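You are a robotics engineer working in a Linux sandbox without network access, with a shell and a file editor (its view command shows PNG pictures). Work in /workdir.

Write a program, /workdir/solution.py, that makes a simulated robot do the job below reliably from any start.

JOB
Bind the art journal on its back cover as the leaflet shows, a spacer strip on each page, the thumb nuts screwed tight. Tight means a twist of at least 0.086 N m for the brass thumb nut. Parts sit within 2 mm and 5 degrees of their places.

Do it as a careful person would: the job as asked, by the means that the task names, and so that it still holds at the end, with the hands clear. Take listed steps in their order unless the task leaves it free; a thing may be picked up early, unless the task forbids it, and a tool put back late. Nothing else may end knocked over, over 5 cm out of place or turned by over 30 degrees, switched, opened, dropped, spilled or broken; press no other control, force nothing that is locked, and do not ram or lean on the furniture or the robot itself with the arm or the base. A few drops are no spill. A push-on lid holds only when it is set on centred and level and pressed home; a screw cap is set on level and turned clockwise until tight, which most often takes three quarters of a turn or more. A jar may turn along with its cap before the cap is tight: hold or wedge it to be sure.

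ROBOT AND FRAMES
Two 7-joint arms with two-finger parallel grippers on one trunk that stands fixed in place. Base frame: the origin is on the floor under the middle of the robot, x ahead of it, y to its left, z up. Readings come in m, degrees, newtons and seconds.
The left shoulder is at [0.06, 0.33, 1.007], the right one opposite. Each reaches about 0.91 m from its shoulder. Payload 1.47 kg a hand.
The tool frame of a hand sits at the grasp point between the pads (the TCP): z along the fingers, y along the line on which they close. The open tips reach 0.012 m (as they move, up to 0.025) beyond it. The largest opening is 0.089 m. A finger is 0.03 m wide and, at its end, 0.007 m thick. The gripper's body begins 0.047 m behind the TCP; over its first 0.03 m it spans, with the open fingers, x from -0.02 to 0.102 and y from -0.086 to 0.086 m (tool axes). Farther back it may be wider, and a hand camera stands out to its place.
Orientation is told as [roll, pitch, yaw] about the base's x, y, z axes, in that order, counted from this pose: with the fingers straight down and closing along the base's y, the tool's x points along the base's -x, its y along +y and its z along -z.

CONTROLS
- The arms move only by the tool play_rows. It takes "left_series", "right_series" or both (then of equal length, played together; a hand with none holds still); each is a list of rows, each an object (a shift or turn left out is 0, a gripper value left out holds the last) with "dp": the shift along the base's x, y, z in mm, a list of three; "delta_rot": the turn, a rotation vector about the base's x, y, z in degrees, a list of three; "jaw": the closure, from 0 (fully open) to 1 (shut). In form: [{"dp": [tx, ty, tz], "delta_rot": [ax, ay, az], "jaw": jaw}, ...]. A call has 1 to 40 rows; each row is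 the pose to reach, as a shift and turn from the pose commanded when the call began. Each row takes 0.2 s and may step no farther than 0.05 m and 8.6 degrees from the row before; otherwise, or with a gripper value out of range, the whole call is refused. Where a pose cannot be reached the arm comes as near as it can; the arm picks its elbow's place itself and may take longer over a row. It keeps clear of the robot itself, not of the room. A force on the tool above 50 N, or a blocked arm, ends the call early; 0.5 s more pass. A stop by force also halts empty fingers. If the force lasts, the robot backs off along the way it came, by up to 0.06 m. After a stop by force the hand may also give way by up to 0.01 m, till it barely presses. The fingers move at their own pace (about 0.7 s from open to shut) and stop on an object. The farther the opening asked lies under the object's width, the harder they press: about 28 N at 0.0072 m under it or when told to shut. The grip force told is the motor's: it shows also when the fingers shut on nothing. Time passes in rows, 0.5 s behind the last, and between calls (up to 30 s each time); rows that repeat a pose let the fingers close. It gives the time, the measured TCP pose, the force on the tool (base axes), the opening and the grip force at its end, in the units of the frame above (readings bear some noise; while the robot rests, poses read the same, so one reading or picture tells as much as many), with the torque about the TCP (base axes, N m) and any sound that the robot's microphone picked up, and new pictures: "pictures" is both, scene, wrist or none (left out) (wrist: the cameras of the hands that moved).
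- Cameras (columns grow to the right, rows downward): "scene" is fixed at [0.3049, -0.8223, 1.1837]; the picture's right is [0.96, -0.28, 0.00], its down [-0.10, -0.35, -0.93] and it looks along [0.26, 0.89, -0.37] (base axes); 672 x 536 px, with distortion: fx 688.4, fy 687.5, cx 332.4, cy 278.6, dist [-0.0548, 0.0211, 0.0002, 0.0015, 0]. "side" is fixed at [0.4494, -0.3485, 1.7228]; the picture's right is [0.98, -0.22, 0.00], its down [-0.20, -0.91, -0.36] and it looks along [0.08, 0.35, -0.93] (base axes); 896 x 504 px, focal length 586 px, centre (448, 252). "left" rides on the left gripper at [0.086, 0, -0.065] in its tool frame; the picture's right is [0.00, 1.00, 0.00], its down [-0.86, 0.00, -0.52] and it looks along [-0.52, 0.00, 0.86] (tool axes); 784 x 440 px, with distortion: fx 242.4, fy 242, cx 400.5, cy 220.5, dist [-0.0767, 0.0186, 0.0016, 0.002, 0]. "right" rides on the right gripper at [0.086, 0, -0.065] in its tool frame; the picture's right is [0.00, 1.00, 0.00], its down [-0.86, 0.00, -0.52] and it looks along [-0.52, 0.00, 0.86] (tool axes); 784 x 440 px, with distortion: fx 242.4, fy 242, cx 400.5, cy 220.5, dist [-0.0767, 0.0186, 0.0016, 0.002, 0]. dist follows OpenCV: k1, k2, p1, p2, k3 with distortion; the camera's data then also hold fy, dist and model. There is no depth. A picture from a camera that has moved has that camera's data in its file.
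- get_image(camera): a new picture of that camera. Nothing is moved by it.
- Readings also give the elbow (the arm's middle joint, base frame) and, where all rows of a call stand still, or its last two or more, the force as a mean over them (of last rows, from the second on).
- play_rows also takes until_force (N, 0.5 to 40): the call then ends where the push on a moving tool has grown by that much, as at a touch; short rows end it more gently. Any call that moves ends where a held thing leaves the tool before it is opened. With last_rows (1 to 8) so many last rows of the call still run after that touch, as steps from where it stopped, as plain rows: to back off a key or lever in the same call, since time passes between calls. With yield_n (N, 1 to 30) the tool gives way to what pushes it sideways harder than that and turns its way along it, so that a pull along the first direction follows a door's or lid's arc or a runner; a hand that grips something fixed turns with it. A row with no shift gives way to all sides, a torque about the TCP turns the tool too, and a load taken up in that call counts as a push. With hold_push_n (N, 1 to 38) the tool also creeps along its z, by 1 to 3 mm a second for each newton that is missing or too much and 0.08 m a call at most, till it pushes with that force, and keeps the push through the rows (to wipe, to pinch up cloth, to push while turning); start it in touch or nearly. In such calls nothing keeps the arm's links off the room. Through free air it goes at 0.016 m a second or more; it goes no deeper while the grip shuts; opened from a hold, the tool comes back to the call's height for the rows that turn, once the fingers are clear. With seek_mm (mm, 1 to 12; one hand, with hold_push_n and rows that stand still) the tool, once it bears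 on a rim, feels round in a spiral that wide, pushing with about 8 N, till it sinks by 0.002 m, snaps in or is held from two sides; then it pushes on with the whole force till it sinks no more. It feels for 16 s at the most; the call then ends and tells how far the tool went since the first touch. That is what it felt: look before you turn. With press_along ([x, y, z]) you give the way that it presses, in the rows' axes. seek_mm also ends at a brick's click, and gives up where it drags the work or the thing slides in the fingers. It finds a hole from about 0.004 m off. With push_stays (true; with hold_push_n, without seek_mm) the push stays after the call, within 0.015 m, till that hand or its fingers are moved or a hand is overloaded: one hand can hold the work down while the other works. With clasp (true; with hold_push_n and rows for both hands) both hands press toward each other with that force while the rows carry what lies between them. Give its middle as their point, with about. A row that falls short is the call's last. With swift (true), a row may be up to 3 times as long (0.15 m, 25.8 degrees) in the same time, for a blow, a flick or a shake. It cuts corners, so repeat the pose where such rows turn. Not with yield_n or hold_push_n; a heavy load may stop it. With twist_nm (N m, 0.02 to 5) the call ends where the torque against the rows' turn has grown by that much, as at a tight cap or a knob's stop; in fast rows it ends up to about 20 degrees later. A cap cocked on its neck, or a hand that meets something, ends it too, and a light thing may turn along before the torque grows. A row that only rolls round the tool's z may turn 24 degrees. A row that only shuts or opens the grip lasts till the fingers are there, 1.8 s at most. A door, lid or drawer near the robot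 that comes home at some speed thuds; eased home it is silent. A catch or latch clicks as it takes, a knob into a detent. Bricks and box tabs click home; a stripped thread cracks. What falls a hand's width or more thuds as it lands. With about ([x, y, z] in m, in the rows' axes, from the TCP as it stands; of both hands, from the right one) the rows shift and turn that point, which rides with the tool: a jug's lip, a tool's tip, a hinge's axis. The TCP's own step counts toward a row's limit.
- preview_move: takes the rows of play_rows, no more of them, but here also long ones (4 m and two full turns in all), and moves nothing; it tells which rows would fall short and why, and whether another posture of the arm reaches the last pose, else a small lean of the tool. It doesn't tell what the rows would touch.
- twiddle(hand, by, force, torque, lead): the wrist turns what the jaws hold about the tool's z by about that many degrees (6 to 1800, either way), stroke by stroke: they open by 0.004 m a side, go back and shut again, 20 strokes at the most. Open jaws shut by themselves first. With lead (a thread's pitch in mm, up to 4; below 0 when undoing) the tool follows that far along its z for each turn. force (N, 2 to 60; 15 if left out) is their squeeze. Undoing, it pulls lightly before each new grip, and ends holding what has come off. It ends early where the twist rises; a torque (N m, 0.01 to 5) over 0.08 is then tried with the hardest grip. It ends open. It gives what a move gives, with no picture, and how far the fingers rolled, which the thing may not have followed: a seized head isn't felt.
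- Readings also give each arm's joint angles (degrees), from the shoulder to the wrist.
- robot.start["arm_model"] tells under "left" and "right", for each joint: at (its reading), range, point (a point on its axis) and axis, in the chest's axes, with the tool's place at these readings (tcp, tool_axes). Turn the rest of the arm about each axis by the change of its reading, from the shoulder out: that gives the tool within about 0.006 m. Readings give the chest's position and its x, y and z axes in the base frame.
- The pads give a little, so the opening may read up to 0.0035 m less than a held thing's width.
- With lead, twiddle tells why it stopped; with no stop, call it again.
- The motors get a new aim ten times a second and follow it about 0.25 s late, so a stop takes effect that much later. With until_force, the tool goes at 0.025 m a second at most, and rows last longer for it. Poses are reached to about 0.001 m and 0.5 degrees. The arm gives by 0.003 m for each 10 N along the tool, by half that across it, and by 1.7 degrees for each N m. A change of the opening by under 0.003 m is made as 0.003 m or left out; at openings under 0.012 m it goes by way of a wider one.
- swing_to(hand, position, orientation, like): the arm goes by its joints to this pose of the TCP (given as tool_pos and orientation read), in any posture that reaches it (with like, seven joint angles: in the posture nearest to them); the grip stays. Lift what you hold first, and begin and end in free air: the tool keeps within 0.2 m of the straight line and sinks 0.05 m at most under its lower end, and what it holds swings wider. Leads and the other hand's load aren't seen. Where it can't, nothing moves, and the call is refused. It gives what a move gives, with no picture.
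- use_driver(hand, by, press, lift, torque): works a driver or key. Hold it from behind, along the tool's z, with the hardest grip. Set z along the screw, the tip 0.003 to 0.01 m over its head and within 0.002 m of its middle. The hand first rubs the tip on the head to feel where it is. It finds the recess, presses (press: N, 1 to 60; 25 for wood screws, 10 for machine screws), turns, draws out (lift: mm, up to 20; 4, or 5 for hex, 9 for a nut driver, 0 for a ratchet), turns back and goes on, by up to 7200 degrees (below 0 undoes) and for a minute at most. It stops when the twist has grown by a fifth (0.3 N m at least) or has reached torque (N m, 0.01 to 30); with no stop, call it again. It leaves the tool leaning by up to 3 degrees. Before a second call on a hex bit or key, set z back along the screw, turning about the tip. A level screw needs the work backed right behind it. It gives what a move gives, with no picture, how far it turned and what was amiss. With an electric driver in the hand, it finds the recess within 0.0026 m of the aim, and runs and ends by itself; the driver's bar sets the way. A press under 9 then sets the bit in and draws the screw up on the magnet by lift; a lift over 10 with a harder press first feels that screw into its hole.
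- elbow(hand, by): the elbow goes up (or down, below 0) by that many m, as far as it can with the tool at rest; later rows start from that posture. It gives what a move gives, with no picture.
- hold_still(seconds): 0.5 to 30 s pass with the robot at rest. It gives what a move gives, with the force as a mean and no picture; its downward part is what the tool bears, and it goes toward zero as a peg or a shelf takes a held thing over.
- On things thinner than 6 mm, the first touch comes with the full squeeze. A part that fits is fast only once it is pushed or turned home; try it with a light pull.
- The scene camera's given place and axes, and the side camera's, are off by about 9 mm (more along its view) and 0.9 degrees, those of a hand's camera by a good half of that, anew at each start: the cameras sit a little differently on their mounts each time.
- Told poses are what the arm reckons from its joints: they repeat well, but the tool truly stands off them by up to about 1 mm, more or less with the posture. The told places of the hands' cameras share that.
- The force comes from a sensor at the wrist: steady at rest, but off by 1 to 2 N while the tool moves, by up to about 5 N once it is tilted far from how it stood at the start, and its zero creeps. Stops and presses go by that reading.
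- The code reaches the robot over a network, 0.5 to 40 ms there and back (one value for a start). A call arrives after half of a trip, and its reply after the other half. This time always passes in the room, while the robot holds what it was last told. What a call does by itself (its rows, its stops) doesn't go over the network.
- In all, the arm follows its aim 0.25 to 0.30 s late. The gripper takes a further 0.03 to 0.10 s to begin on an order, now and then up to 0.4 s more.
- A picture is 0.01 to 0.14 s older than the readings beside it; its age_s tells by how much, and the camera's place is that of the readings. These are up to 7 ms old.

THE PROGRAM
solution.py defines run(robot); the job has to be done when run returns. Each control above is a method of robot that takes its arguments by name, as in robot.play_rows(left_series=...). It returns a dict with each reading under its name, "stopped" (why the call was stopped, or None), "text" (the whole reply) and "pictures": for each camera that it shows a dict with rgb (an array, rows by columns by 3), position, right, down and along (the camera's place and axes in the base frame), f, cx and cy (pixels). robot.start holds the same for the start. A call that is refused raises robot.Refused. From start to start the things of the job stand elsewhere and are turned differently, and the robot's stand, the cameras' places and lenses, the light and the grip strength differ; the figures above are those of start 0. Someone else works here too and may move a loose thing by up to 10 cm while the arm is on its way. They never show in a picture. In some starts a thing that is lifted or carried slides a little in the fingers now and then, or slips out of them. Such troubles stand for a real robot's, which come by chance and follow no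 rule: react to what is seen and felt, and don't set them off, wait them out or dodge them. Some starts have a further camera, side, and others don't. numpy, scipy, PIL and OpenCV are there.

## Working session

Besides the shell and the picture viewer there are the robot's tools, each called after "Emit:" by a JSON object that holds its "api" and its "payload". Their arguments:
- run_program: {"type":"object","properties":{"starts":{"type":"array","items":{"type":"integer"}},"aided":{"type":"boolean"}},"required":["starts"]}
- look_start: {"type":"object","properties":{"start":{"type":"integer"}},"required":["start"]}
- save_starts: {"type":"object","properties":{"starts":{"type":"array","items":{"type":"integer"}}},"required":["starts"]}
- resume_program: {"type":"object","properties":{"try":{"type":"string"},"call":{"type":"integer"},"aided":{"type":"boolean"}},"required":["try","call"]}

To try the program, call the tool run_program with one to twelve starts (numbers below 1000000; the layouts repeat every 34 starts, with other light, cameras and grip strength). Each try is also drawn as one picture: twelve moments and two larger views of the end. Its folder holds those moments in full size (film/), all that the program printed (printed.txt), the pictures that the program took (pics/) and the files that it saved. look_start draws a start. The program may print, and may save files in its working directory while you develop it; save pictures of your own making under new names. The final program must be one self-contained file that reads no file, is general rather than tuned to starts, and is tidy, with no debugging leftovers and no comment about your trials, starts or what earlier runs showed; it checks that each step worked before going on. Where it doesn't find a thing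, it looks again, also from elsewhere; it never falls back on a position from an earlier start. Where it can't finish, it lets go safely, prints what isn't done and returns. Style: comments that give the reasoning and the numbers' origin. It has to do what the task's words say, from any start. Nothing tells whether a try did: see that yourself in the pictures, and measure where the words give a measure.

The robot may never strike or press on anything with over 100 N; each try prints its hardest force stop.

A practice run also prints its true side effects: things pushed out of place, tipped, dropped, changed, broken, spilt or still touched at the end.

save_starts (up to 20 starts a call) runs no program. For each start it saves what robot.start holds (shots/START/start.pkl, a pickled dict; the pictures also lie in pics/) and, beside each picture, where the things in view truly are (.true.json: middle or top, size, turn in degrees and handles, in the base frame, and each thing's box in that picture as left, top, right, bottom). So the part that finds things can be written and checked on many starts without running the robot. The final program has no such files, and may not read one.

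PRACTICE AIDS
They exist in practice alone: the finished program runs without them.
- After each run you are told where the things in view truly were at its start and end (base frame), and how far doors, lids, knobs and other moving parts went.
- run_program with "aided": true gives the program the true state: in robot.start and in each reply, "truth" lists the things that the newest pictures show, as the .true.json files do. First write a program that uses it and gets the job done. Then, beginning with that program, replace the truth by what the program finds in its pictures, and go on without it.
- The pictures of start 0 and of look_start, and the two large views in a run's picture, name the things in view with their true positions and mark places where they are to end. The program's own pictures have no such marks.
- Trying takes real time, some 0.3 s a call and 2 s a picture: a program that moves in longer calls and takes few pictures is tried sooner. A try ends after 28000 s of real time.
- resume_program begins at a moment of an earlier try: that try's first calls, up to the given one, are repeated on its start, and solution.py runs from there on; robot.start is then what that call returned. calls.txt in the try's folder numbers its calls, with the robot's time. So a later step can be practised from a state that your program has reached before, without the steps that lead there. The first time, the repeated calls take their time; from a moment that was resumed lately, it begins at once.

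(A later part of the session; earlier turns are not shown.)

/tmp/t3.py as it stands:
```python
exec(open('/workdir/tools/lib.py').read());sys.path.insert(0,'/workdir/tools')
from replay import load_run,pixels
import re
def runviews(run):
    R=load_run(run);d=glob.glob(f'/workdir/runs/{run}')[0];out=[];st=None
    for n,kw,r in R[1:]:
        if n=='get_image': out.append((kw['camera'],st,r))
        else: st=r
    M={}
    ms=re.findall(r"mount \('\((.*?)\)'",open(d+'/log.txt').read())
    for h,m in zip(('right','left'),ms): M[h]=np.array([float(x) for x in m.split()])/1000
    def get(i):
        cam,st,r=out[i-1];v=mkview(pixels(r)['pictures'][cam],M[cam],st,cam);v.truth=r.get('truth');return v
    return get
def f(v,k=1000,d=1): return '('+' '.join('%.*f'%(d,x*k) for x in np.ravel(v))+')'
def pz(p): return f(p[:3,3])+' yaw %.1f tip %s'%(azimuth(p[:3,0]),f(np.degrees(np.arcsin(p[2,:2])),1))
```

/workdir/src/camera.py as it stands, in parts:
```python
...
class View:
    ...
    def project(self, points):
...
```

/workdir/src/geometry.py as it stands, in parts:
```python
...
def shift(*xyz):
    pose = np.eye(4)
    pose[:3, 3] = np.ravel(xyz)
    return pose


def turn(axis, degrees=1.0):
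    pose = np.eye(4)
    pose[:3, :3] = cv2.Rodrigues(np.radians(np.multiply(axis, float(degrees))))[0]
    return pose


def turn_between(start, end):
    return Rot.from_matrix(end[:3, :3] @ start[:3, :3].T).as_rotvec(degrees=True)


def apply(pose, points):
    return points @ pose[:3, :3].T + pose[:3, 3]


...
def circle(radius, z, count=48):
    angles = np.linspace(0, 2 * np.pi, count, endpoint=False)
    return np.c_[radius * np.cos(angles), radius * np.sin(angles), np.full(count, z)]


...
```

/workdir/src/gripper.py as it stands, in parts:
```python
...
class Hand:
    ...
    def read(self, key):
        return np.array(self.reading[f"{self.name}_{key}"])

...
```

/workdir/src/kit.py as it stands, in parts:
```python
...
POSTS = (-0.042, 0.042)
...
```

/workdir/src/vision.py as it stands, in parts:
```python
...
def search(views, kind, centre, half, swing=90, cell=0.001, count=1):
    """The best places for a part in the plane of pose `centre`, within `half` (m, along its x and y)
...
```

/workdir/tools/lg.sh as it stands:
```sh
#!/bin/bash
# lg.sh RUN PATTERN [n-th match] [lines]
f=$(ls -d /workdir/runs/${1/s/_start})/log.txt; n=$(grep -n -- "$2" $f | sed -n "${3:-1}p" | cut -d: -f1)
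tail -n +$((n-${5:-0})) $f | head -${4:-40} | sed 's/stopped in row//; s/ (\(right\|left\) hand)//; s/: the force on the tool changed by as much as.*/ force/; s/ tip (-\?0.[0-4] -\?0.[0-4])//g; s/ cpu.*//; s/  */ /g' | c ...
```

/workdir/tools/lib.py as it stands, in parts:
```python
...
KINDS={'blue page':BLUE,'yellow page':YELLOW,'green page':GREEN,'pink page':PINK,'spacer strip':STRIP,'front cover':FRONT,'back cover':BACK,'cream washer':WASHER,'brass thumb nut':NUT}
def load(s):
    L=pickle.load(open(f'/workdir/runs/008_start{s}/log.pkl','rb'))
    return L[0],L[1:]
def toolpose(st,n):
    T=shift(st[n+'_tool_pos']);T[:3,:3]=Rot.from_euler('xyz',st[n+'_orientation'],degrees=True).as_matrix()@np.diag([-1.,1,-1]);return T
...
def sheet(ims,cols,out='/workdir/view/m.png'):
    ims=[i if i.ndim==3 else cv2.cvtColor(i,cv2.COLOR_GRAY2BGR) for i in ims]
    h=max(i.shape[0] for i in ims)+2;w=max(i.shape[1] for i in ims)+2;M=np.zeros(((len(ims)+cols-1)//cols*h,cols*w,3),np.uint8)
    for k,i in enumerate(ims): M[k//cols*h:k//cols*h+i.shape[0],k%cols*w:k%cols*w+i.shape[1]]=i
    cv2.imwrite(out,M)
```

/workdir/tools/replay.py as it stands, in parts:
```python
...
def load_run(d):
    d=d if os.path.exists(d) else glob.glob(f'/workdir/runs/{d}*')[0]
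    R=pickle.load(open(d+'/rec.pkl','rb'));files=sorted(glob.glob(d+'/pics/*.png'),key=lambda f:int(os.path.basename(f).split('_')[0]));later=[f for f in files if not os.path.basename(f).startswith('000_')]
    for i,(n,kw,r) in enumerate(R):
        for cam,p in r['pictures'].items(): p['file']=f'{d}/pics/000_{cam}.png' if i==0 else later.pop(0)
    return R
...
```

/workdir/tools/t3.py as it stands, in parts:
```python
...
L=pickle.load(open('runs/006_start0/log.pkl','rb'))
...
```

```bash
cd /workdir && cat > tools/thr.py <<'E'
import sys,glob,re
for d in sorted(glob.glob(f'/workdir/runs/{sys.argv[1]}_start*')):
    print(d.split('/')[-1]);L=open(d+'/log.txt').read()
    for blk in L.split('\n== ')[1:]:
        head=blk.split('\n')[0];name=head.split(' (')[0];g=re.search(r'(left|right) roll (\S+) pitch (\S+) off (\S+)',head)
        seat=re.search(r'seat \(\S+ \S+ (\S+)\)',blk);ev=[]
        for l in blk.split('\n'):
            if l.startswith('    hold change'): ev.append('c'+re.search(r'vs grip (\(.*?\) yaw \S+ tip \(.*?\))',l)[1].replace(' yaw','').replace('tip ',''))
            elif l.startswith('    left'): ev.append('%.0f'%(float(l.split()[1])+float(seat[1])-757) if seat else '?')
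            elif ' n36 until=8' in l: ev.append('R!' if 'STOP' in l else 'R')
            elif l.startswith('!!'): ev.append(l[11:50])
        if '-v' not in sys.argv: ev=[e if not e.startswith('c(') else 'c' for e in ev]
        print('  ',name[:6],g and '%s r%s o%s'%(g[1][0],g[2],g[4]),' '.join(ev))
E
python3 tools/thr.py 012 | head -45; tools/lg.sh 012s0 "== spacer" 2 60 | grep -v pic | head -40
```

```text
012_start0
   blue p l r0 o0 c 30 R 8
   spacer l r0 o0 c 11
   yellow r r0 o0 c 31 R 11
   spacer r r0 o0 c 38 c 38 c 39 c 38 c 37 c 16
   green  l r0 o-20 c 30 R 16
   spacer l r0 o0 c 37 c 38 c 39 c 39 c 31 R 31 R 31 R 30
   pink p l r0 o0 c 38 c 39 c 39 c 39 c 39 c 31 R 29 R 29 R! 29
   spacer l r0 o0 c 38 c 30 R 26
   front  r r0 o-20 c 25
   washer r r0 o0 c 36 34 39 R 39 R 39 R 39 R the washer hangs on its post
   washer r r0 o0 c 33 36 37 R 37 R 34
   washer None the washer cannot be reached
   washer None the washer cannot be reached
   washer None the washer cannot be reached
   washer None the washer cannot be reached the washer could not be put on
012_start1
   blue p l r0 o0 c 9
   spacer l r0 o0 c 31 R 9
   yellow r r0 o0 c 13
   spacer r r0 o0 c 15
   green  l r0 o-20 c 36 R 32 R 21
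   spacer l r0 o0 c 21
   pink p l r0 o0 c 38 c 38 c 38 c 39 c 30 R 21
   spacer l r0 o0 c 29 R 26
   front  r r0 o-20 c 24
   washer r r0 o0 c 36 c 36 c 36 c 36 c 37 c 30 39 34
   washer l r0 o0 c 36 c 36 c 36 c 36 c 36 c 35 33 38 R 38 R 38 R 38 R the washer hangs on its post
   washer l r0 o0 the washer is lost
   washer l r0 o0 the washer is lost
   washer l r0 o0 the washer is lost the washer could not be put on
012_start19
   blue p r r4 o0 
012_start22
   blue p l r0 o0 c 31 R 8
   spacer l r0 o0 c 31 R 9
   yellow r r0 o0 the book was not seen clearly
   yellow r r0 o0 the book was not seen clearly
   yellow r r0 o0 the book was not seen clearly
   yellow r r0 o0 the book was not seen clearly the yellow page could not be put on
012_start5
   blue p r r0 o0 c 9
   spacer r r0 o0 c 30 R 11
   yellow r r0 o0 c 12
   spacer r r0 o0 c 16
== spacer strip (527.6 -100.8 758.4) yaw -89.8 right roll 0 pitch 0 off 0 h0 facing -180
 #113 t174 r n1 (666.9 -23.0 825.4) F(-0.4 -0.1 -0.2) Tz0.00 w89.0 
 fit yellow page 1 (648.8 -24.9 766.1) yaw -89.9 sup (0.87 1.00 1.00 1.00) b0.01 TRUE (649 -24) z (765 771) yaw -90.0 tilt 0
 #116 t176 r n1 (666.8 -23.7 836.6) F(0.3 -0.1 -0.2) Tz0.02 w89.0 
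 #117 t177 r n4 (527.5 -100.4 837.8) F(0.3 0.8 -0.2) Tz0.00 w28.5 
 fit spacer strip 1 (528.1 -100.5 757.8) yaw -89.9 sup (1.00 0.90 0.85 1.00) b-0.00 TRUE (528 -101) z (757 760) yaw -90.0 tilt 0
 #120 t180 r n3 (527.4 -99.4 797.0) F(-0.4 0.0 -0.3) Tz0.00 w28.5 
 fit spacer strip 2 (528.0 -101.7 757.1) yaw -89.9 sup (1.00 0.85 0.86 1.00) b0.03 TRUE (528 -101) z (757 760) yaw -90.0 tilt 0
 #123 t182 r n7 until=5 (527.5 -100.9 777.8) F(-0.2 0.2 -0.1) Tz0.00 w28.5 
 #124 t184 r n2 (527.4 -100.9 777.7) F(-0.3 0.1 -0.1) Tz0.01 w14.7 
 #125 t185 r n4 (528.5 -101.2 837.6) F(-0.4 0.1 -0.5) Tz-0.01 w14.7 
 #126 t186 r n4 (667.9 -24.9 837.3) F(0.5 -0.3 0.2) Tz0.00 w14.7 
 fit spacer strip 1 (667.1 -24.7 817.1) yaw 90.1 sup (0.96 0.98 1.00 0.83) b0.05 TRUE (667 -24) z (817 820) yaw -90.0 tilt 0
 hold change (-0.3 0.2 0.5) yaw 0.0 vs grip (-1.1 0.2 0.3) yaw 0.0 seat (667.3 -24.8 768.4) yaw -89.9
 #129 t189 r n2 (666.9 -23.6 818.0) F(-0.4 -0.1 -0.5) Tz0.01 w14.7 
 #130 t191 r n21 until=3 (667.5 -23.7 814.7) F(-0.3 -0.1 -0.2) Tz-0.01 w14.7 STOP 6 force
 left 26.2
 #131 t192 r n2 (667.2 -23.0 837.6) F(-0.3 0.3 0.5) Tz-0.01 w14.7 
 #132 t193 r n1 (667.2 -23.1 837.3) F(0.0 -0.2 0.2) Tz-0.01 w14.7 
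 fit spacer strip 1 (666.9 -24.3 817.5) yaw 90.2 sup (0.99 0.97 1.00 0.86) b0.00 TRUE (667 -23) z (817 821) yaw -90.0 tilt 1
 hold change (-0.0 0.1 0.2) yaw 0.1 vs grip (-1.1 0.3 0.5) yaw 0.1 seat (667.3 -24.8 768.4) yaw -89.9
 #135 t196 r n2 (667.1 -23.3 819.1) F(-0.1 0.0 0.0) Tz0.00 w14.7 
 #136 t197 r n21 until=3 (667.7 -23.7 815.1) F(-0.6 -0.8 0.4) Tz0.00 w14.7 STOP 5 force
 left 26.8
 #137 t198 r n2 (667.1 -23.6 837.3) F(-0.4 -0.1 -0.2) Tz-0.01 w14.7 
 #138 t199 r n1 (667.2 -23.8 837.2) F(-0.2 -0.2 -0.5) Tz-0.01 w14.7 
 fit spacer strip 1 (668.1 -24.9 817.6) yaw 89.7 sup (0.96 0.98 1.00 0.88) b0.01 TRUE (668 -24) z (817 821) yaw -90.0 tilt 0
 hold change (0.4 0.0 -0.6) yaw -0.0 vs grip (-0.7 0.3 -0.1) yaw 0.1 tip (0.5 0.1) seat (667.3 -24.8 768.4) yaw -89.9
 #141 t202 r n2 (668.1 -22.3 819.3) F(-0.5 -0.1 -0.3) Tz0.00 w14.7 
 #142 t203 r n21 until=3 (668.0 -22.0 816.1) F(-0.3 -0.3 0.6) Tz0.01 w14.7 STOP 6 force
 left 27.2
 #143 t204 r n2 (667.4 -22.3 836.5) F(-0.1 -0.4 -0.6) Tz0.00 w14.7 
 #144 t205 r n1 (667.3 -24.0 837.7) F(0.0 -0.1 -0.3) Tz0.00 w14.7 
 fit spacer strip 1 (667.2 -25.0 817.7) yaw 90.2 sup (0.99 0.99 1.00 0.82) b0.00 TRUE (667 -24) z (817 821) yaw -90.0 tilt 1
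 hold change (0.0 0.0 0.3) yaw -0.1 vs grip (-0.6 0.3 0.2) yaw 0.0 seat (667.3 -24.8 768.4) yaw -89.9
 #147 t208 r n2 (666.1 -23.4 819.4) F(-0.4 0.1 0.1) Tz0.00 w14.7 
 #148 t210 r n21 until=3 (667.0 -23.3 815.3) F(-0.3 -1.0 0.7) Tz-0.01 w14.7 STOP 6 force
 left 26.7
 #149 t210 r n2 (666.5 -23.3 837.8) F(-0.3 -0.2 -0.1) Tz0.00 w14.7 
 #150 t211 r n1 (667.3 -24.5 837.6) F(0.0 0.4 0.2) Tz-0.01 w14.7 
```

```bash
cd /workdir && tools/lg.sh 012s0 "== spacer" 3 200 | grep -v "pic\|hold ch" | awk '/^== /{n++} n<3' | grep -v " n[124] (\|fit.* 2 (" | cut -c1-135
```

```text
== spacer strip (572.2 51.1 755.6) yaw -89.9 left roll 0 pitch 0 off 0 h0 facing 0
 fit green page 1 (648.8 -26.4 771.8) yaw -89.7 sup (0.61 0.96 0.89 0.94) b-0.01 TRUE (649 -26) z (771 776) yaw -90.0 tilt 0
 fit spacer strip 1 (571.9 50.5 757.5) yaw -89.9 sup (0.98 0.93 1.00 0.84) b0.03 TRUE (572 51) z (757 760) yaw -90.0 tilt 0
 #200 t280 l n3 (572.4 50.9 797.3) F(0.0 0.2 0.1) Tz0.00 w28.5 
 #203 t283 l n7 until=5 (572.1 50.4 777.6) F(0.2 0.1 0.3) Tz0.01 w28.5 
 fit spacer strip 1 (667.4 -24.6 817.2) yaw -89.7 sup (0.85 0.80 0.85 0.96) b0.05 TRUE (667 -26) z (817 821) yaw -90.0 tilt 0
 #210 t294 l n17 until=3 (667.4 -26.8 815.1) F(-0.2 0.3 1.0) Tz0.01 w14.7 STOP 6 force
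 left 20.3
 fit spacer strip 1 (667.1 -27.2 816.7) yaw -89.7 sup (0.80 0.81 0.88 0.96) b0.04 TRUE (667 -28) z (817 820) yaw -90.0 tilt 0
 #216 t300 l n17 until=3 (668.2 -27.0 815.5) F(-0.3 0.7 1.2) Tz-0.01 w14.7 STOP 6 force
 left 21.0
 fit spacer strip 1 (667.2 -26.7 817.0) yaw -89.7 sup (0.83 0.82 0.84 0.96) b0.03 TRUE (667 -27) z (816 820) yaw -90.0 tilt 0
 #222 t306 l n17 until=3 (667.6 -29.4 816.0) F(0.2 0.2 1.2) Tz0.00 w14.7 STOP 5 force
 left 22.0
 fit spacer strip 1 (666.9 -26.8 817.6) yaw -89.7 sup (0.82 0.82 0.85 0.94) b0.01 TRUE (667 -26) z (816 820) yaw -90.0 tilt 0
 #228 t313 l n17 until=3 (669.1 -27.7 816.1) F(-0.6 0.4 1.4) Tz-0.02 w14.7 STOP 5 force
 left 22.2
 fit spacer strip 1 (667.5 -25.5 817.8) yaw -89.7 sup (0.83 0.80 0.92 0.95) b0.01 TRUE (667 -25) z (817 820) yaw -90.0 tilt 0
 #234 t320 l n17 until=3 (668.1 -25.6 807.8) F(-0.2 0.2 0.7) Tz0.00 w14.7 STOP 9 force
 left 14.1
 #235 t327 l n36 until=8 (668.8 -25.8 807.2) F(-2.1 0.3 4.8) Tz-0.08 w14.7 
 #236 t329 l n9 until=4 (669.0 -25.8 807.4) F(-0.7 0.0 2.0) Tz-0.03 w14.7 STOP 4 force
 left 13.7
 #237 t336 l n36 until=8 (672.3 -26.0 807.7) F(-0.7 0.7 5.0) Tz-0.04 w14.7 
 #238 t338 l n10 until=4 (673.0 -25.8 807.3) F(-0.8 -0.2 2.0) Tz-0.02 w14.7 STOP 5 force
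 left 13.6
 #239 t346 l n36 until=8 (674.3 -25.6 806.8) F(-0.2 -0.2 5.0) Tz0.00 w14.7 
 #240 t347 l n9 until=4 (673.9 -25.5 806.8) F(-0.4 0.2 2.9) Tz-0.04 w14.7 STOP 5 force
 left 13.1
 #242 t350 l n3 (674.1 -25.2 837.6) F(0.0 0.1 0.5) Tz0.00 w26.9 
 fit green page 1 (649.4 -26.9 773.1) yaw -89.5 sup (0.76 0.73 0.73 0.95) b0.05 TRUE (649 -25) z (771 776) yaw -90.0 tilt 0
 fit spacer strip 1 (667.0 -27.2 774.9) yaw -89.4 sup (0.73 0.86 0.47 0.94) b0.03 TRUE (667 -26) z (773 776) yaw -90.0 tilt 0
== pink page (626.0 211.1 757.5) yaw -89.9 left roll 0 pitch 0 off 0 h0 facing 0
 fit green page 1 (649.1 -26.9 771.9) yaw -89.8 sup (0.73 0.50 0.74 1.00) b-0.02 TRUE (649 -25) z (771 776) yaw -90.0 tilt 0
 fit spacer strip 1 (667.5 -25.7 773.9) yaw -89.2 sup (0.85 0.49 0.54 0.86) b0.01 TRUE (667 -26) z (773 776) yaw -90.0 tilt 0
 #250 t358 l n6 (626.1 210.6 831.8) F(0.0 0.1 0.4) Tz0.00 w68.8 
 fit pink page 1 (626.0 211.0 757.4) yaw -90.0 sup (1.00 1.00 0.89 1.00) b0.03 TRUE (626 211) z (757 762) yaw -90.0 tilt 0
 #256 t364 l n7 until=5 (625.6 211.0 773.9) F(0.2 -0.1 0.7) Tz0.00 w68.8 
 #258 t367 l n5 (626.3 210.9 836.8) F(0.0 0.0 0.2) Tz0.00 w54.7 
 #259 t368 l n6 (649.1 -26.6 836.9) F(0.1 -0.1 0.2) Tz0.02 w54.7 
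 fit pink page 1 (649.0 -26.8 821.2) yaw -89.7 tip (0.0 1.3) sup (0.74 1.00 0.98 0.96) b0.01 TRUE (649 -26) z (820 827) yaw -90.0 tilt 
 #262 t372 l n3 (649.6 -26.5 815.6) F(-0.1 0.1 0.3) Tz0.00 w54.7 
 #263 t373 l n15 until=3 (649.4 -26.1 810.9) F(0.2 -0.1 0.5) Tz0.00 w54.7 STOP 6 force
 left 17.7
 fit pink page 1 (648.9 -26.7 821.4) yaw -89.4 tip (-0.4 0.5) sup (0.75 0.98 0.98 0.98) b-0.00 TRUE (649 -26) z (820 827) yaw -89.0 til
 #268 t378 l n3 (648.9 -26.7 815.5) F(0.2 0.0 0.8) Tz0.01 w54.7 
 #269 t380 l n15 until=3 (649.8 -26.6 811.7) F(-0.6 0.2 1.2) Tz0.00 w54.7 STOP 6 force
 left 18.8
 fit pink page 1 (648.9 -26.4 821.8) yaw -89.5 sup (0.77 1.00 0.98 0.94) b-0.01 TRUE (649 -26) z (821 827) yaw -89.0 tilt 0
 #274 t385 l n3 (649.2 -27.8 816.0) F(0.1 -0.1 0.6) Tz0.01 w54.7 
 #275 t386 l n15 until=3 (649.3 -27.9 812.4) F(0.5 -0.2 0.9) Tz0.01 w54.7 STOP 6 force
 left 19.3
 fit pink page 1 (648.7 -26.0 820.6) yaw -89.5 sup (0.80 0.98 0.98 0.96) b-0.01 TRUE (649 -26) z (820 826) yaw -89.0 tilt 0
 #280 t391 l n3 (651.8 -27.2 816.0) F(0.1 0.2 0.6) Tz0.01 w54.7 
 #281 t392 l n15 until=3 (651.9 -27.4 812.3) F(0.2 0.1 1.4) Tz0.01 w54.7 STOP 5 force
 left 19.0
 fit pink page 1 (649.4 -26.9 821.5) yaw -89.4 sup (0.79 1.00 0.98 0.97) b-0.00 TRUE (649 -27) z (821 827) yaw -89.0 tilt 0
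 #286 t397 l n3 (650.4 -25.2 815.2) F(-0.3 0.0 -0.1) Tz0.02 w54.7 
 #287 t399 l n15 until=3 (651.2 -24.8 812.2) F(0.0 0.5 0.9) Tz0.03 w54.7 STOP 5 force
 left 18.8
 fit pink page 1 (648.5 -26.5 821.1) yaw -89.4 sup (0.86 1.00 0.98 0.94) b0.00 TRUE (649 -26) z (820 827) yaw -89.0 tilt 1
 #292 t404 l n3 (649.2 -25.2 815.3) F(0.1 0.2 0.7) Tz0.01 w54.7 
 #293 t406 l n15 until=3 (649.6 -25.3 804.0) F(-0.4 0.4 1.2) Tz-0.01 w54.7 STOP 10 force
 left 10.9
 #294 t414 l n36 until=8 (651.7 -25.5 804.0) F(-0.8 0.4 4.5) Tz-0.03 w54.7 
 #295 t416 l n8 until=4 (651.6 -25.2 802.0) F(-0.2 -0.1 2.2) Tz-0.02 w54.7 STOP 6 force
 left 8.9
 #296 t423 l n36 until=8 (653.1 -25.2 802.0) F(-0.5 0.3 3.9) Tz-0.03 w54.7 
 #297 t425 l n7 until=4 (653.6 -24.9 801.7) F(-0.3 0.3 1.9) Tz-0.02 w54.7 STOP 5 force
 left 8.6
 #298 t431 l n36 until=8 (654.0 -25.5 801.6) F(-1.4 -0.1 3.1) Tz-0.09 w54.7 STOP 30 force
 #299 t432 l n7 until=4 (654.1 -25.4 801.7) F(-2.7 0.9 3.1) Tz-0.08 w54.7 STOP 3 force
 left 8.6
 #301 t435 l n3 (654.9 -25.2 832.3) F(0.3 -0.3 0.3) Tz0.00 w66.9 
 fit pink page 1 (648.7 -26.0 776.9) yaw -89.9 sup (0.95 1.00 0.92 0.99) b0.01 TRUE (649 -26) z (776 782) yaw -90.0 tilt 0
```

```bash
cd /workdir && cat > /tmp/t6.py <<'E'
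exec(open('/tmp/t3.py').read())
rows=[];settle_=[]
for run in ('012_start0','012_start1','012_start5'):
    R=load_run(run)
    for h in('left','right'):
        cmd=None;seg=[];segs=[]
        for i,(n,kw,r) in enumerate(R):
            if n=='start': cmd=toolpose(r,h);continue
            if n=='play_rows' and h+'_series' in kw:
                S=kw[h+'_series'];last=S[-1];m=toolpose(r,h)
                if r['stopped'] or 'hold_push_n' in kw:
                    segs.append(seg);seg=[];cmd=m;continue
                new=turn(last['delta_rot'])@cmd;new[:3,3]=cmd[:3,3]+np.array(last['dp'])/1000
                v=(np.array(last['dp'])-(np.array(S[-2]['dp']) if len(S)>1 else 0));w=(np.array(last['delta_rot'])-(np.array(S[-2]['delta_rot']) if len(S)>1 else 0))
                cmd=new;e=np.r_[(m[:3,3]-cmd[:3,3])*1000,turn_between(cmd,m)]
                e2=None
                if R[i+1][0]=='hold_still' if i+1<len(R) else False:
                    m2=toolpose(R[i+1][2],h);e2=np.r_[(m2[:3,3]-cmd[:3,3])*1000,turn_between(cmd,m2)]
                if np.linalg.norm(r[h+'_wrist_force'])<1.5 and m[0,3]>.5: seg.append((e,e2,v,w,i))
        segs.append(seg)
        for s in segs:
            if len(s)<6: continue
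            mean=np.median([x[0] if x[1] is None else x[1] for x in s],axis=0)
            if np.linalg.norm(mean[:3])>0: settle_.append(mean)
            rows+=[(x[0]-mean,None if x[1] is None else x[1]-mean,x[2],x[3]) for x in s]
print('segment offsets rms',np.sqrt(np.mean(np.square(settle_),0)),'mean',np.mean(settle_,0),len(settle_))
E=np.array([r[0] for r in rows]);V=np.array([r[2] for r in rows]);sp=np.linalg.norm(V,axis=1)
for lo,hi in((0,.5),(.5,4),(4,16),(16,60)):
    k=(sp>=lo)&(sp<hi);print('speed',lo,hi,k.sum(),'rms',np.sqrt((E[k]**2).mean(0)),'along',np.mean((E[k,:3]*V[k]).sum(1)/(sp[k]+1e-9)))
E2=np.array([r[1] for r in rows if r[1] is not None]);E1=np.array([r[0] for r in rows if r[1] is not None]);print('after hold',len(E2),np.sqrt((E2**2).mean(0)),'before',np.sqrt((E1**2).mean(0)),'change',np.sqrt(((E2-E1)**2).mean(0)))
E
python3 /tmp/t6.py
```

```text
segment offsets rms [0.4   0.451 0.605 0.176 0.171 0.185] mean [-0.044 -0.036 -0.381  0.024  0.053  0.032] 26
speed 0 0.5 152 rms [0.29  0.329 0.391 0.133 0.209 0.132] along -0.006002334527345377
speed 0.5 4 44 rms [38.181 84.577 16.605  0.124  0.104  0.392] along -8.195040415579072
speed 4 16 129 rms [0.343 0.387 0.428 0.121 0.114 0.13 ] along -0.12876565771769075
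speed 16 60 86 rms [16.163 35.911  4.252  0.116  0.127  0.168] along -5.84225755609393
after hold 155 [12.039 26.73   3.166  0.116  0.097  0.144] before [12.041 26.751  3.178  0.122  0.117  0.155] change [0.276 0.375 0.353 0.07  0.062 0.081]
```

```bash
cd /workdir && cat > /tmp/t7.py <<'E'
exec(open('/tmp/t3.py').read())
def booklooks(run):
    out=[];L=open(f'/workdir/runs/{run}/log.txt').read().split('\n')
    for i,l in enumerate(L):
        if l.startswith('== '):
            for j in range(i+1,min(i+8,len(L)-2)):
                m=re.search(r'pic (\d+)',L[j])
                if m:
                    fs=[re.match(r'\s+fit (.*?) 1 \((.*?)\) yaw (\S+)',x) for x in L[j+1:j+3]];fs=[x for x in fs if x]
                    if fs:
                        x=fs[-1];k=KINDS[x[1]];out.append((int(m[1]),k,shift(np.array(x[2].split(),float)/1e3)@turn(Z,float(x[3]))))
                    break
    return out
if __name__=='__main__':
  ims=[]
  for run,sel in(('012_start0',(0,1,2,3,7,9)),('012_start5',(0,2,3,5,7,9))):
    g=runviews(run);BL=booklooks(run)
    for s in sel:
        i,k,P=BL[s];v=g(i)
        for x in POSTS:
            b=apply(P,np.array([x,k.spine,0]));b[2]=.7575
            c=v.project(b+[0,0,.03]).astype(int);r=20;sc=4
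            im=cv2.resize(v.rgb[c[1]-r:c[1]+r,c[0]-r:c[0]+r,::-1],None,fx=sc,fy=sc,interpolation=cv2.INTER_CUBIC)
            for rad,z in((.0016,.038),(.0025,.0295)):
                for q in (v.project(b+circle(rad,z,10))-c+r+.5)*sc-.5: cv2.circle(im,tuple(q.round().astype(int)),0,(0,0,255),-1)
            ims.append(im)
  sheet(ims,6)
E
python3 /tmp/t7.py
```

```text
(no output)
```

View /workdir/view/m.png

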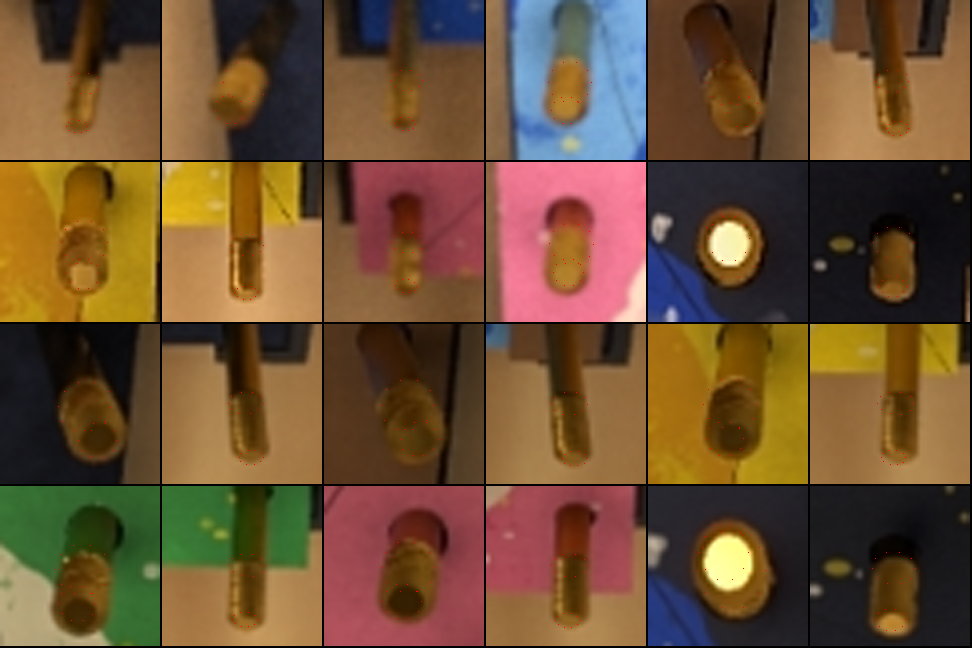

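```bash
cd /workdir
python3 - <<'E'
import sys,numpy as np,pickle;sys.path.insert(0,'tools')
from replay import load_run
np.set_printoptions(suppress=True,linewidth=200,precision=0)
for run in('012_start0','012_start1','012_start5','012_start22'):
    R=load_run(run)
    for h in('left','right'):
        J=np.array([r[h+'_joint angles'] for n,k,r in R if h+'_joint angles' in r]);print(run,h,J[0],J.min(0),J.max(0))
R=load_run('012_start5')
for i in range(40,200,1):
    r=R[i][2]
    if 'right_tool_pos' in r and r['right_tool_pos'][1]>-.0 and r['right_tool_pos'][2]<.79: print(i,np.array(r['right_tool_pos'])*1000,r['right_joint angles'],np.array(r['right_elbow'])*1000)
print(R[0][2]['arm_model']['left']['axis'][:3],R[0][2]['arm_model']['left']['range'])
for s in range(34):
    S=pickle.load(open(f'shots/{s}/start.pkl','rb'));print(s,np.array(S['left_joint angles'][:3]),np.array(S['right_joint angles'][:3]),end=' | ' if s%3!=2 else '\n')
E
```

```text
012_start0 left [  40.  -11.  -13.  122.   -3.   70. -152.] [   2.  -30.  -49.   43.  -10.   26. -152.] [ 58.  64.   6. 136.  31.  76.  88.]
012_start0 right [  77.  -38.  -46.  127.  -26.   82. -138.] [  50.  -78. -147.   58.  -76.   40. -142.] [176.  55. -46. 136.  57. 106.  66.]
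012_start1 left [  40.  -13.  -13.  113.   -3.   79. -152.] [  25.  -49.  -50.   80.  -35.   32. -152.] [ 57.  48. -11. 134.  39.  84.  88.]
012_start1 right [  84.  -38.  -58.  127.  -32.   78. -140.] [  62.  -87. -142.   59.  -82.   29. -140.] [176. -26. -49. 133. -14. 118. 112.]
012_start5 left [  40.  -13.  -14.  119.   -3.   74. -152.] [  11.  -50.  -50.   34.  -36.   34. -152.] [ 60.  71.  -2. 136.  36.  85.  94.]
012_start5 right [-80. -22.  66. 117.  21.  74. 158.] [ -92.  -29.  -21.   30.  -90.   28. -176.] [ 29.  85. 130. 137.  21. 114. 158.]
012_start22 left [  46.  -34.  -24.  122.  -13.   89. -154.] [  23.  -34.  -62.   73.  -15.   25. -154.] [ 59.  50. -14. 137.  34.  89.  74.]
012_start22 right [  18.    1.    9.  103.   -0.   76. -153.] [  12.  -37.  -38.   39.  -22.   30. -153.] [ 43.  66.   9. 136.  22.  77. 105.]
50 [592. 110. 774.] [26.1, 61.1, 25.0, 59.4, -24.3, 64.1, -39.9] [ 301. -187. 1107.]
51 [592. 110. 774.] [26.1, 61.1, 25.0, 59.4, -24.3, 64.1, -40.0] [ 301. -187. 1107.]
[[0.0, 0.0, -1.0], [0.6428, 0.766, 0.0], [0.1708, -0.1434, -0.9748]] [[-175.0, 175.0], [-116.0, 118.0], [-175.0, 175.0], [-3.0, 181.0], [-175.0, 175.0], [-95.0, 178.0], [-175.0, 175.0]]
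0 [ 40. -11. -13.] [ 77. -38. -46.] | 1 [ 39. -18. -15.] [ 82. -29. -47.] | 2 [ 37. -21. -15.] [ 83. -28. -48.]
3 [ 93. -27. -68.] [ 83. -19. -52.] | 4 [ 66. -18. -42.] [ 86. -22. -51.] | 5 [ 40. -13. -14.] [-80. -22.  66.]
6 [27. -6.  2.] [ 76. -40. -43.] | 7 [ 6.  4. 24.] [ 76. -40. -41.] | 8 [ 37. -24. -16.] [ 83. -21. -52.]
9 [ 39. -17. -15.] [ 83. -23. -51.] | 10 [102. -32. -73.] [ 63. -31. -25.] | 11 [ 38. -20. -15.] [ 43.  -8. -14.]
12 [ 39. -16. -15.] [ 40.  -7. -11.] | 13 [ 39. -16. -14.] [ 83. -23. -50.] | 14 [ 68. -36. -38.] [28.  1.  6.]
15 [ 77. -30. -57.] [ 82. -24. -51.] | 16 [ 38. -18. -15.] [ 82. -25. -50.] | 17 [ 33. -12.   5.] [ 86. -50. -49.]
18 [28. -5.  2.] [ 76. -41. -41.] | 19 [ 40. -13. -13.] [ 84. -38. -58.] | 20 [ 72. -37. -54.] [ 83. -19. -50.]
21 [ 38. -21. -16.] [ 84. -27. -49.] | 22 [ 46. -34. -24.] [18.  1.  9.] | 23 [ 61. -24. -22.] [ 74. -42. -42.]
24 [ 36. -26. -16.] [ 83. -18. -50.] | 25 [ 61. -28. -23.] [ 83. -17. -51.] | 26 [29. -0.  4.] [ 79. -33. -45.]
27 [ 51. -32. -27.] [ 56. -11. -26.] | 28 [ 40. -11. -13.] [ 82. -29. -48.] | 29 [ 40. -13. -14.] [ 61. -22. -22.]
30 [ 40. -12. -13.] [ 59. -23. -21.] | 31 [ 34. -12.   4.] [ 78. -36. -46.] | 32 [ 85. -36. -47.] [31. -6. -2.]
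33 [ 92. -27. -67.] [ 85. -23. -50.] | 
```

```bash
cd /workdir && wc -l src/* tools/* && cat tools/build.py
```

```text
   124 src/camera.py
    67 src/geometry.py
   162 src/gripper.py
     9 src/head.py
   358 src/job.py
    33 src/kit.py
    96 src/plan.py
    76 src/room.py
    76 src/survey.py
   205 src/vision.py
    61 tools/ba.py
     9 tools/ba2.py
    52 tools/base.py
     7 tools/build.py
    53 tools/devtail.py
    16 tools/lay.py
     4 tools/lg.sh
    40 tools/lib.py
    19 tools/mont.py
    16 tools/pics.py
    17 tools/reach.py
    26 tools/replay.py
    19 tools/summ.py
    12 tools/t1.py
    11 tools/t10.py
    18 tools/t11.py
    23 tools/t12.py
    23 tools/t13.py
    35 tools/t14.py
    15 tools/t15.py
    21 tools/t2.py
    33 tools/t3.py
     9 tools/t4.py
    21 tools/t5.py
    22 tools/t6.py
    16 tools/t7.py
    10 tools/t8.py
    20 tools/t9.py
    13 tools/thr.py
    36 tools/x1.py
    25 tools/x2.py
    11 tools/x3.py
  1919 total
import sys
parts=[open(f'/workdir/src/{f}.py').read().strip('\n') for f in('head','geometry','kit','gripper','camera','vision','survey','room','plan','job')]
s='\n\n\n'.join(parts)+'\n'
if '--dev' in sys.argv: s+=open('/workdir/tools/devtail.py').read()
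for a in sys.argv[1:]:
    if a.endswith('.py'): s+='\n\n'+open(a).read()
compile(s,'solution.py','exec');open('/workdir/solution.py','w').write(s);print(len(s.split('\n')),'lines')
```

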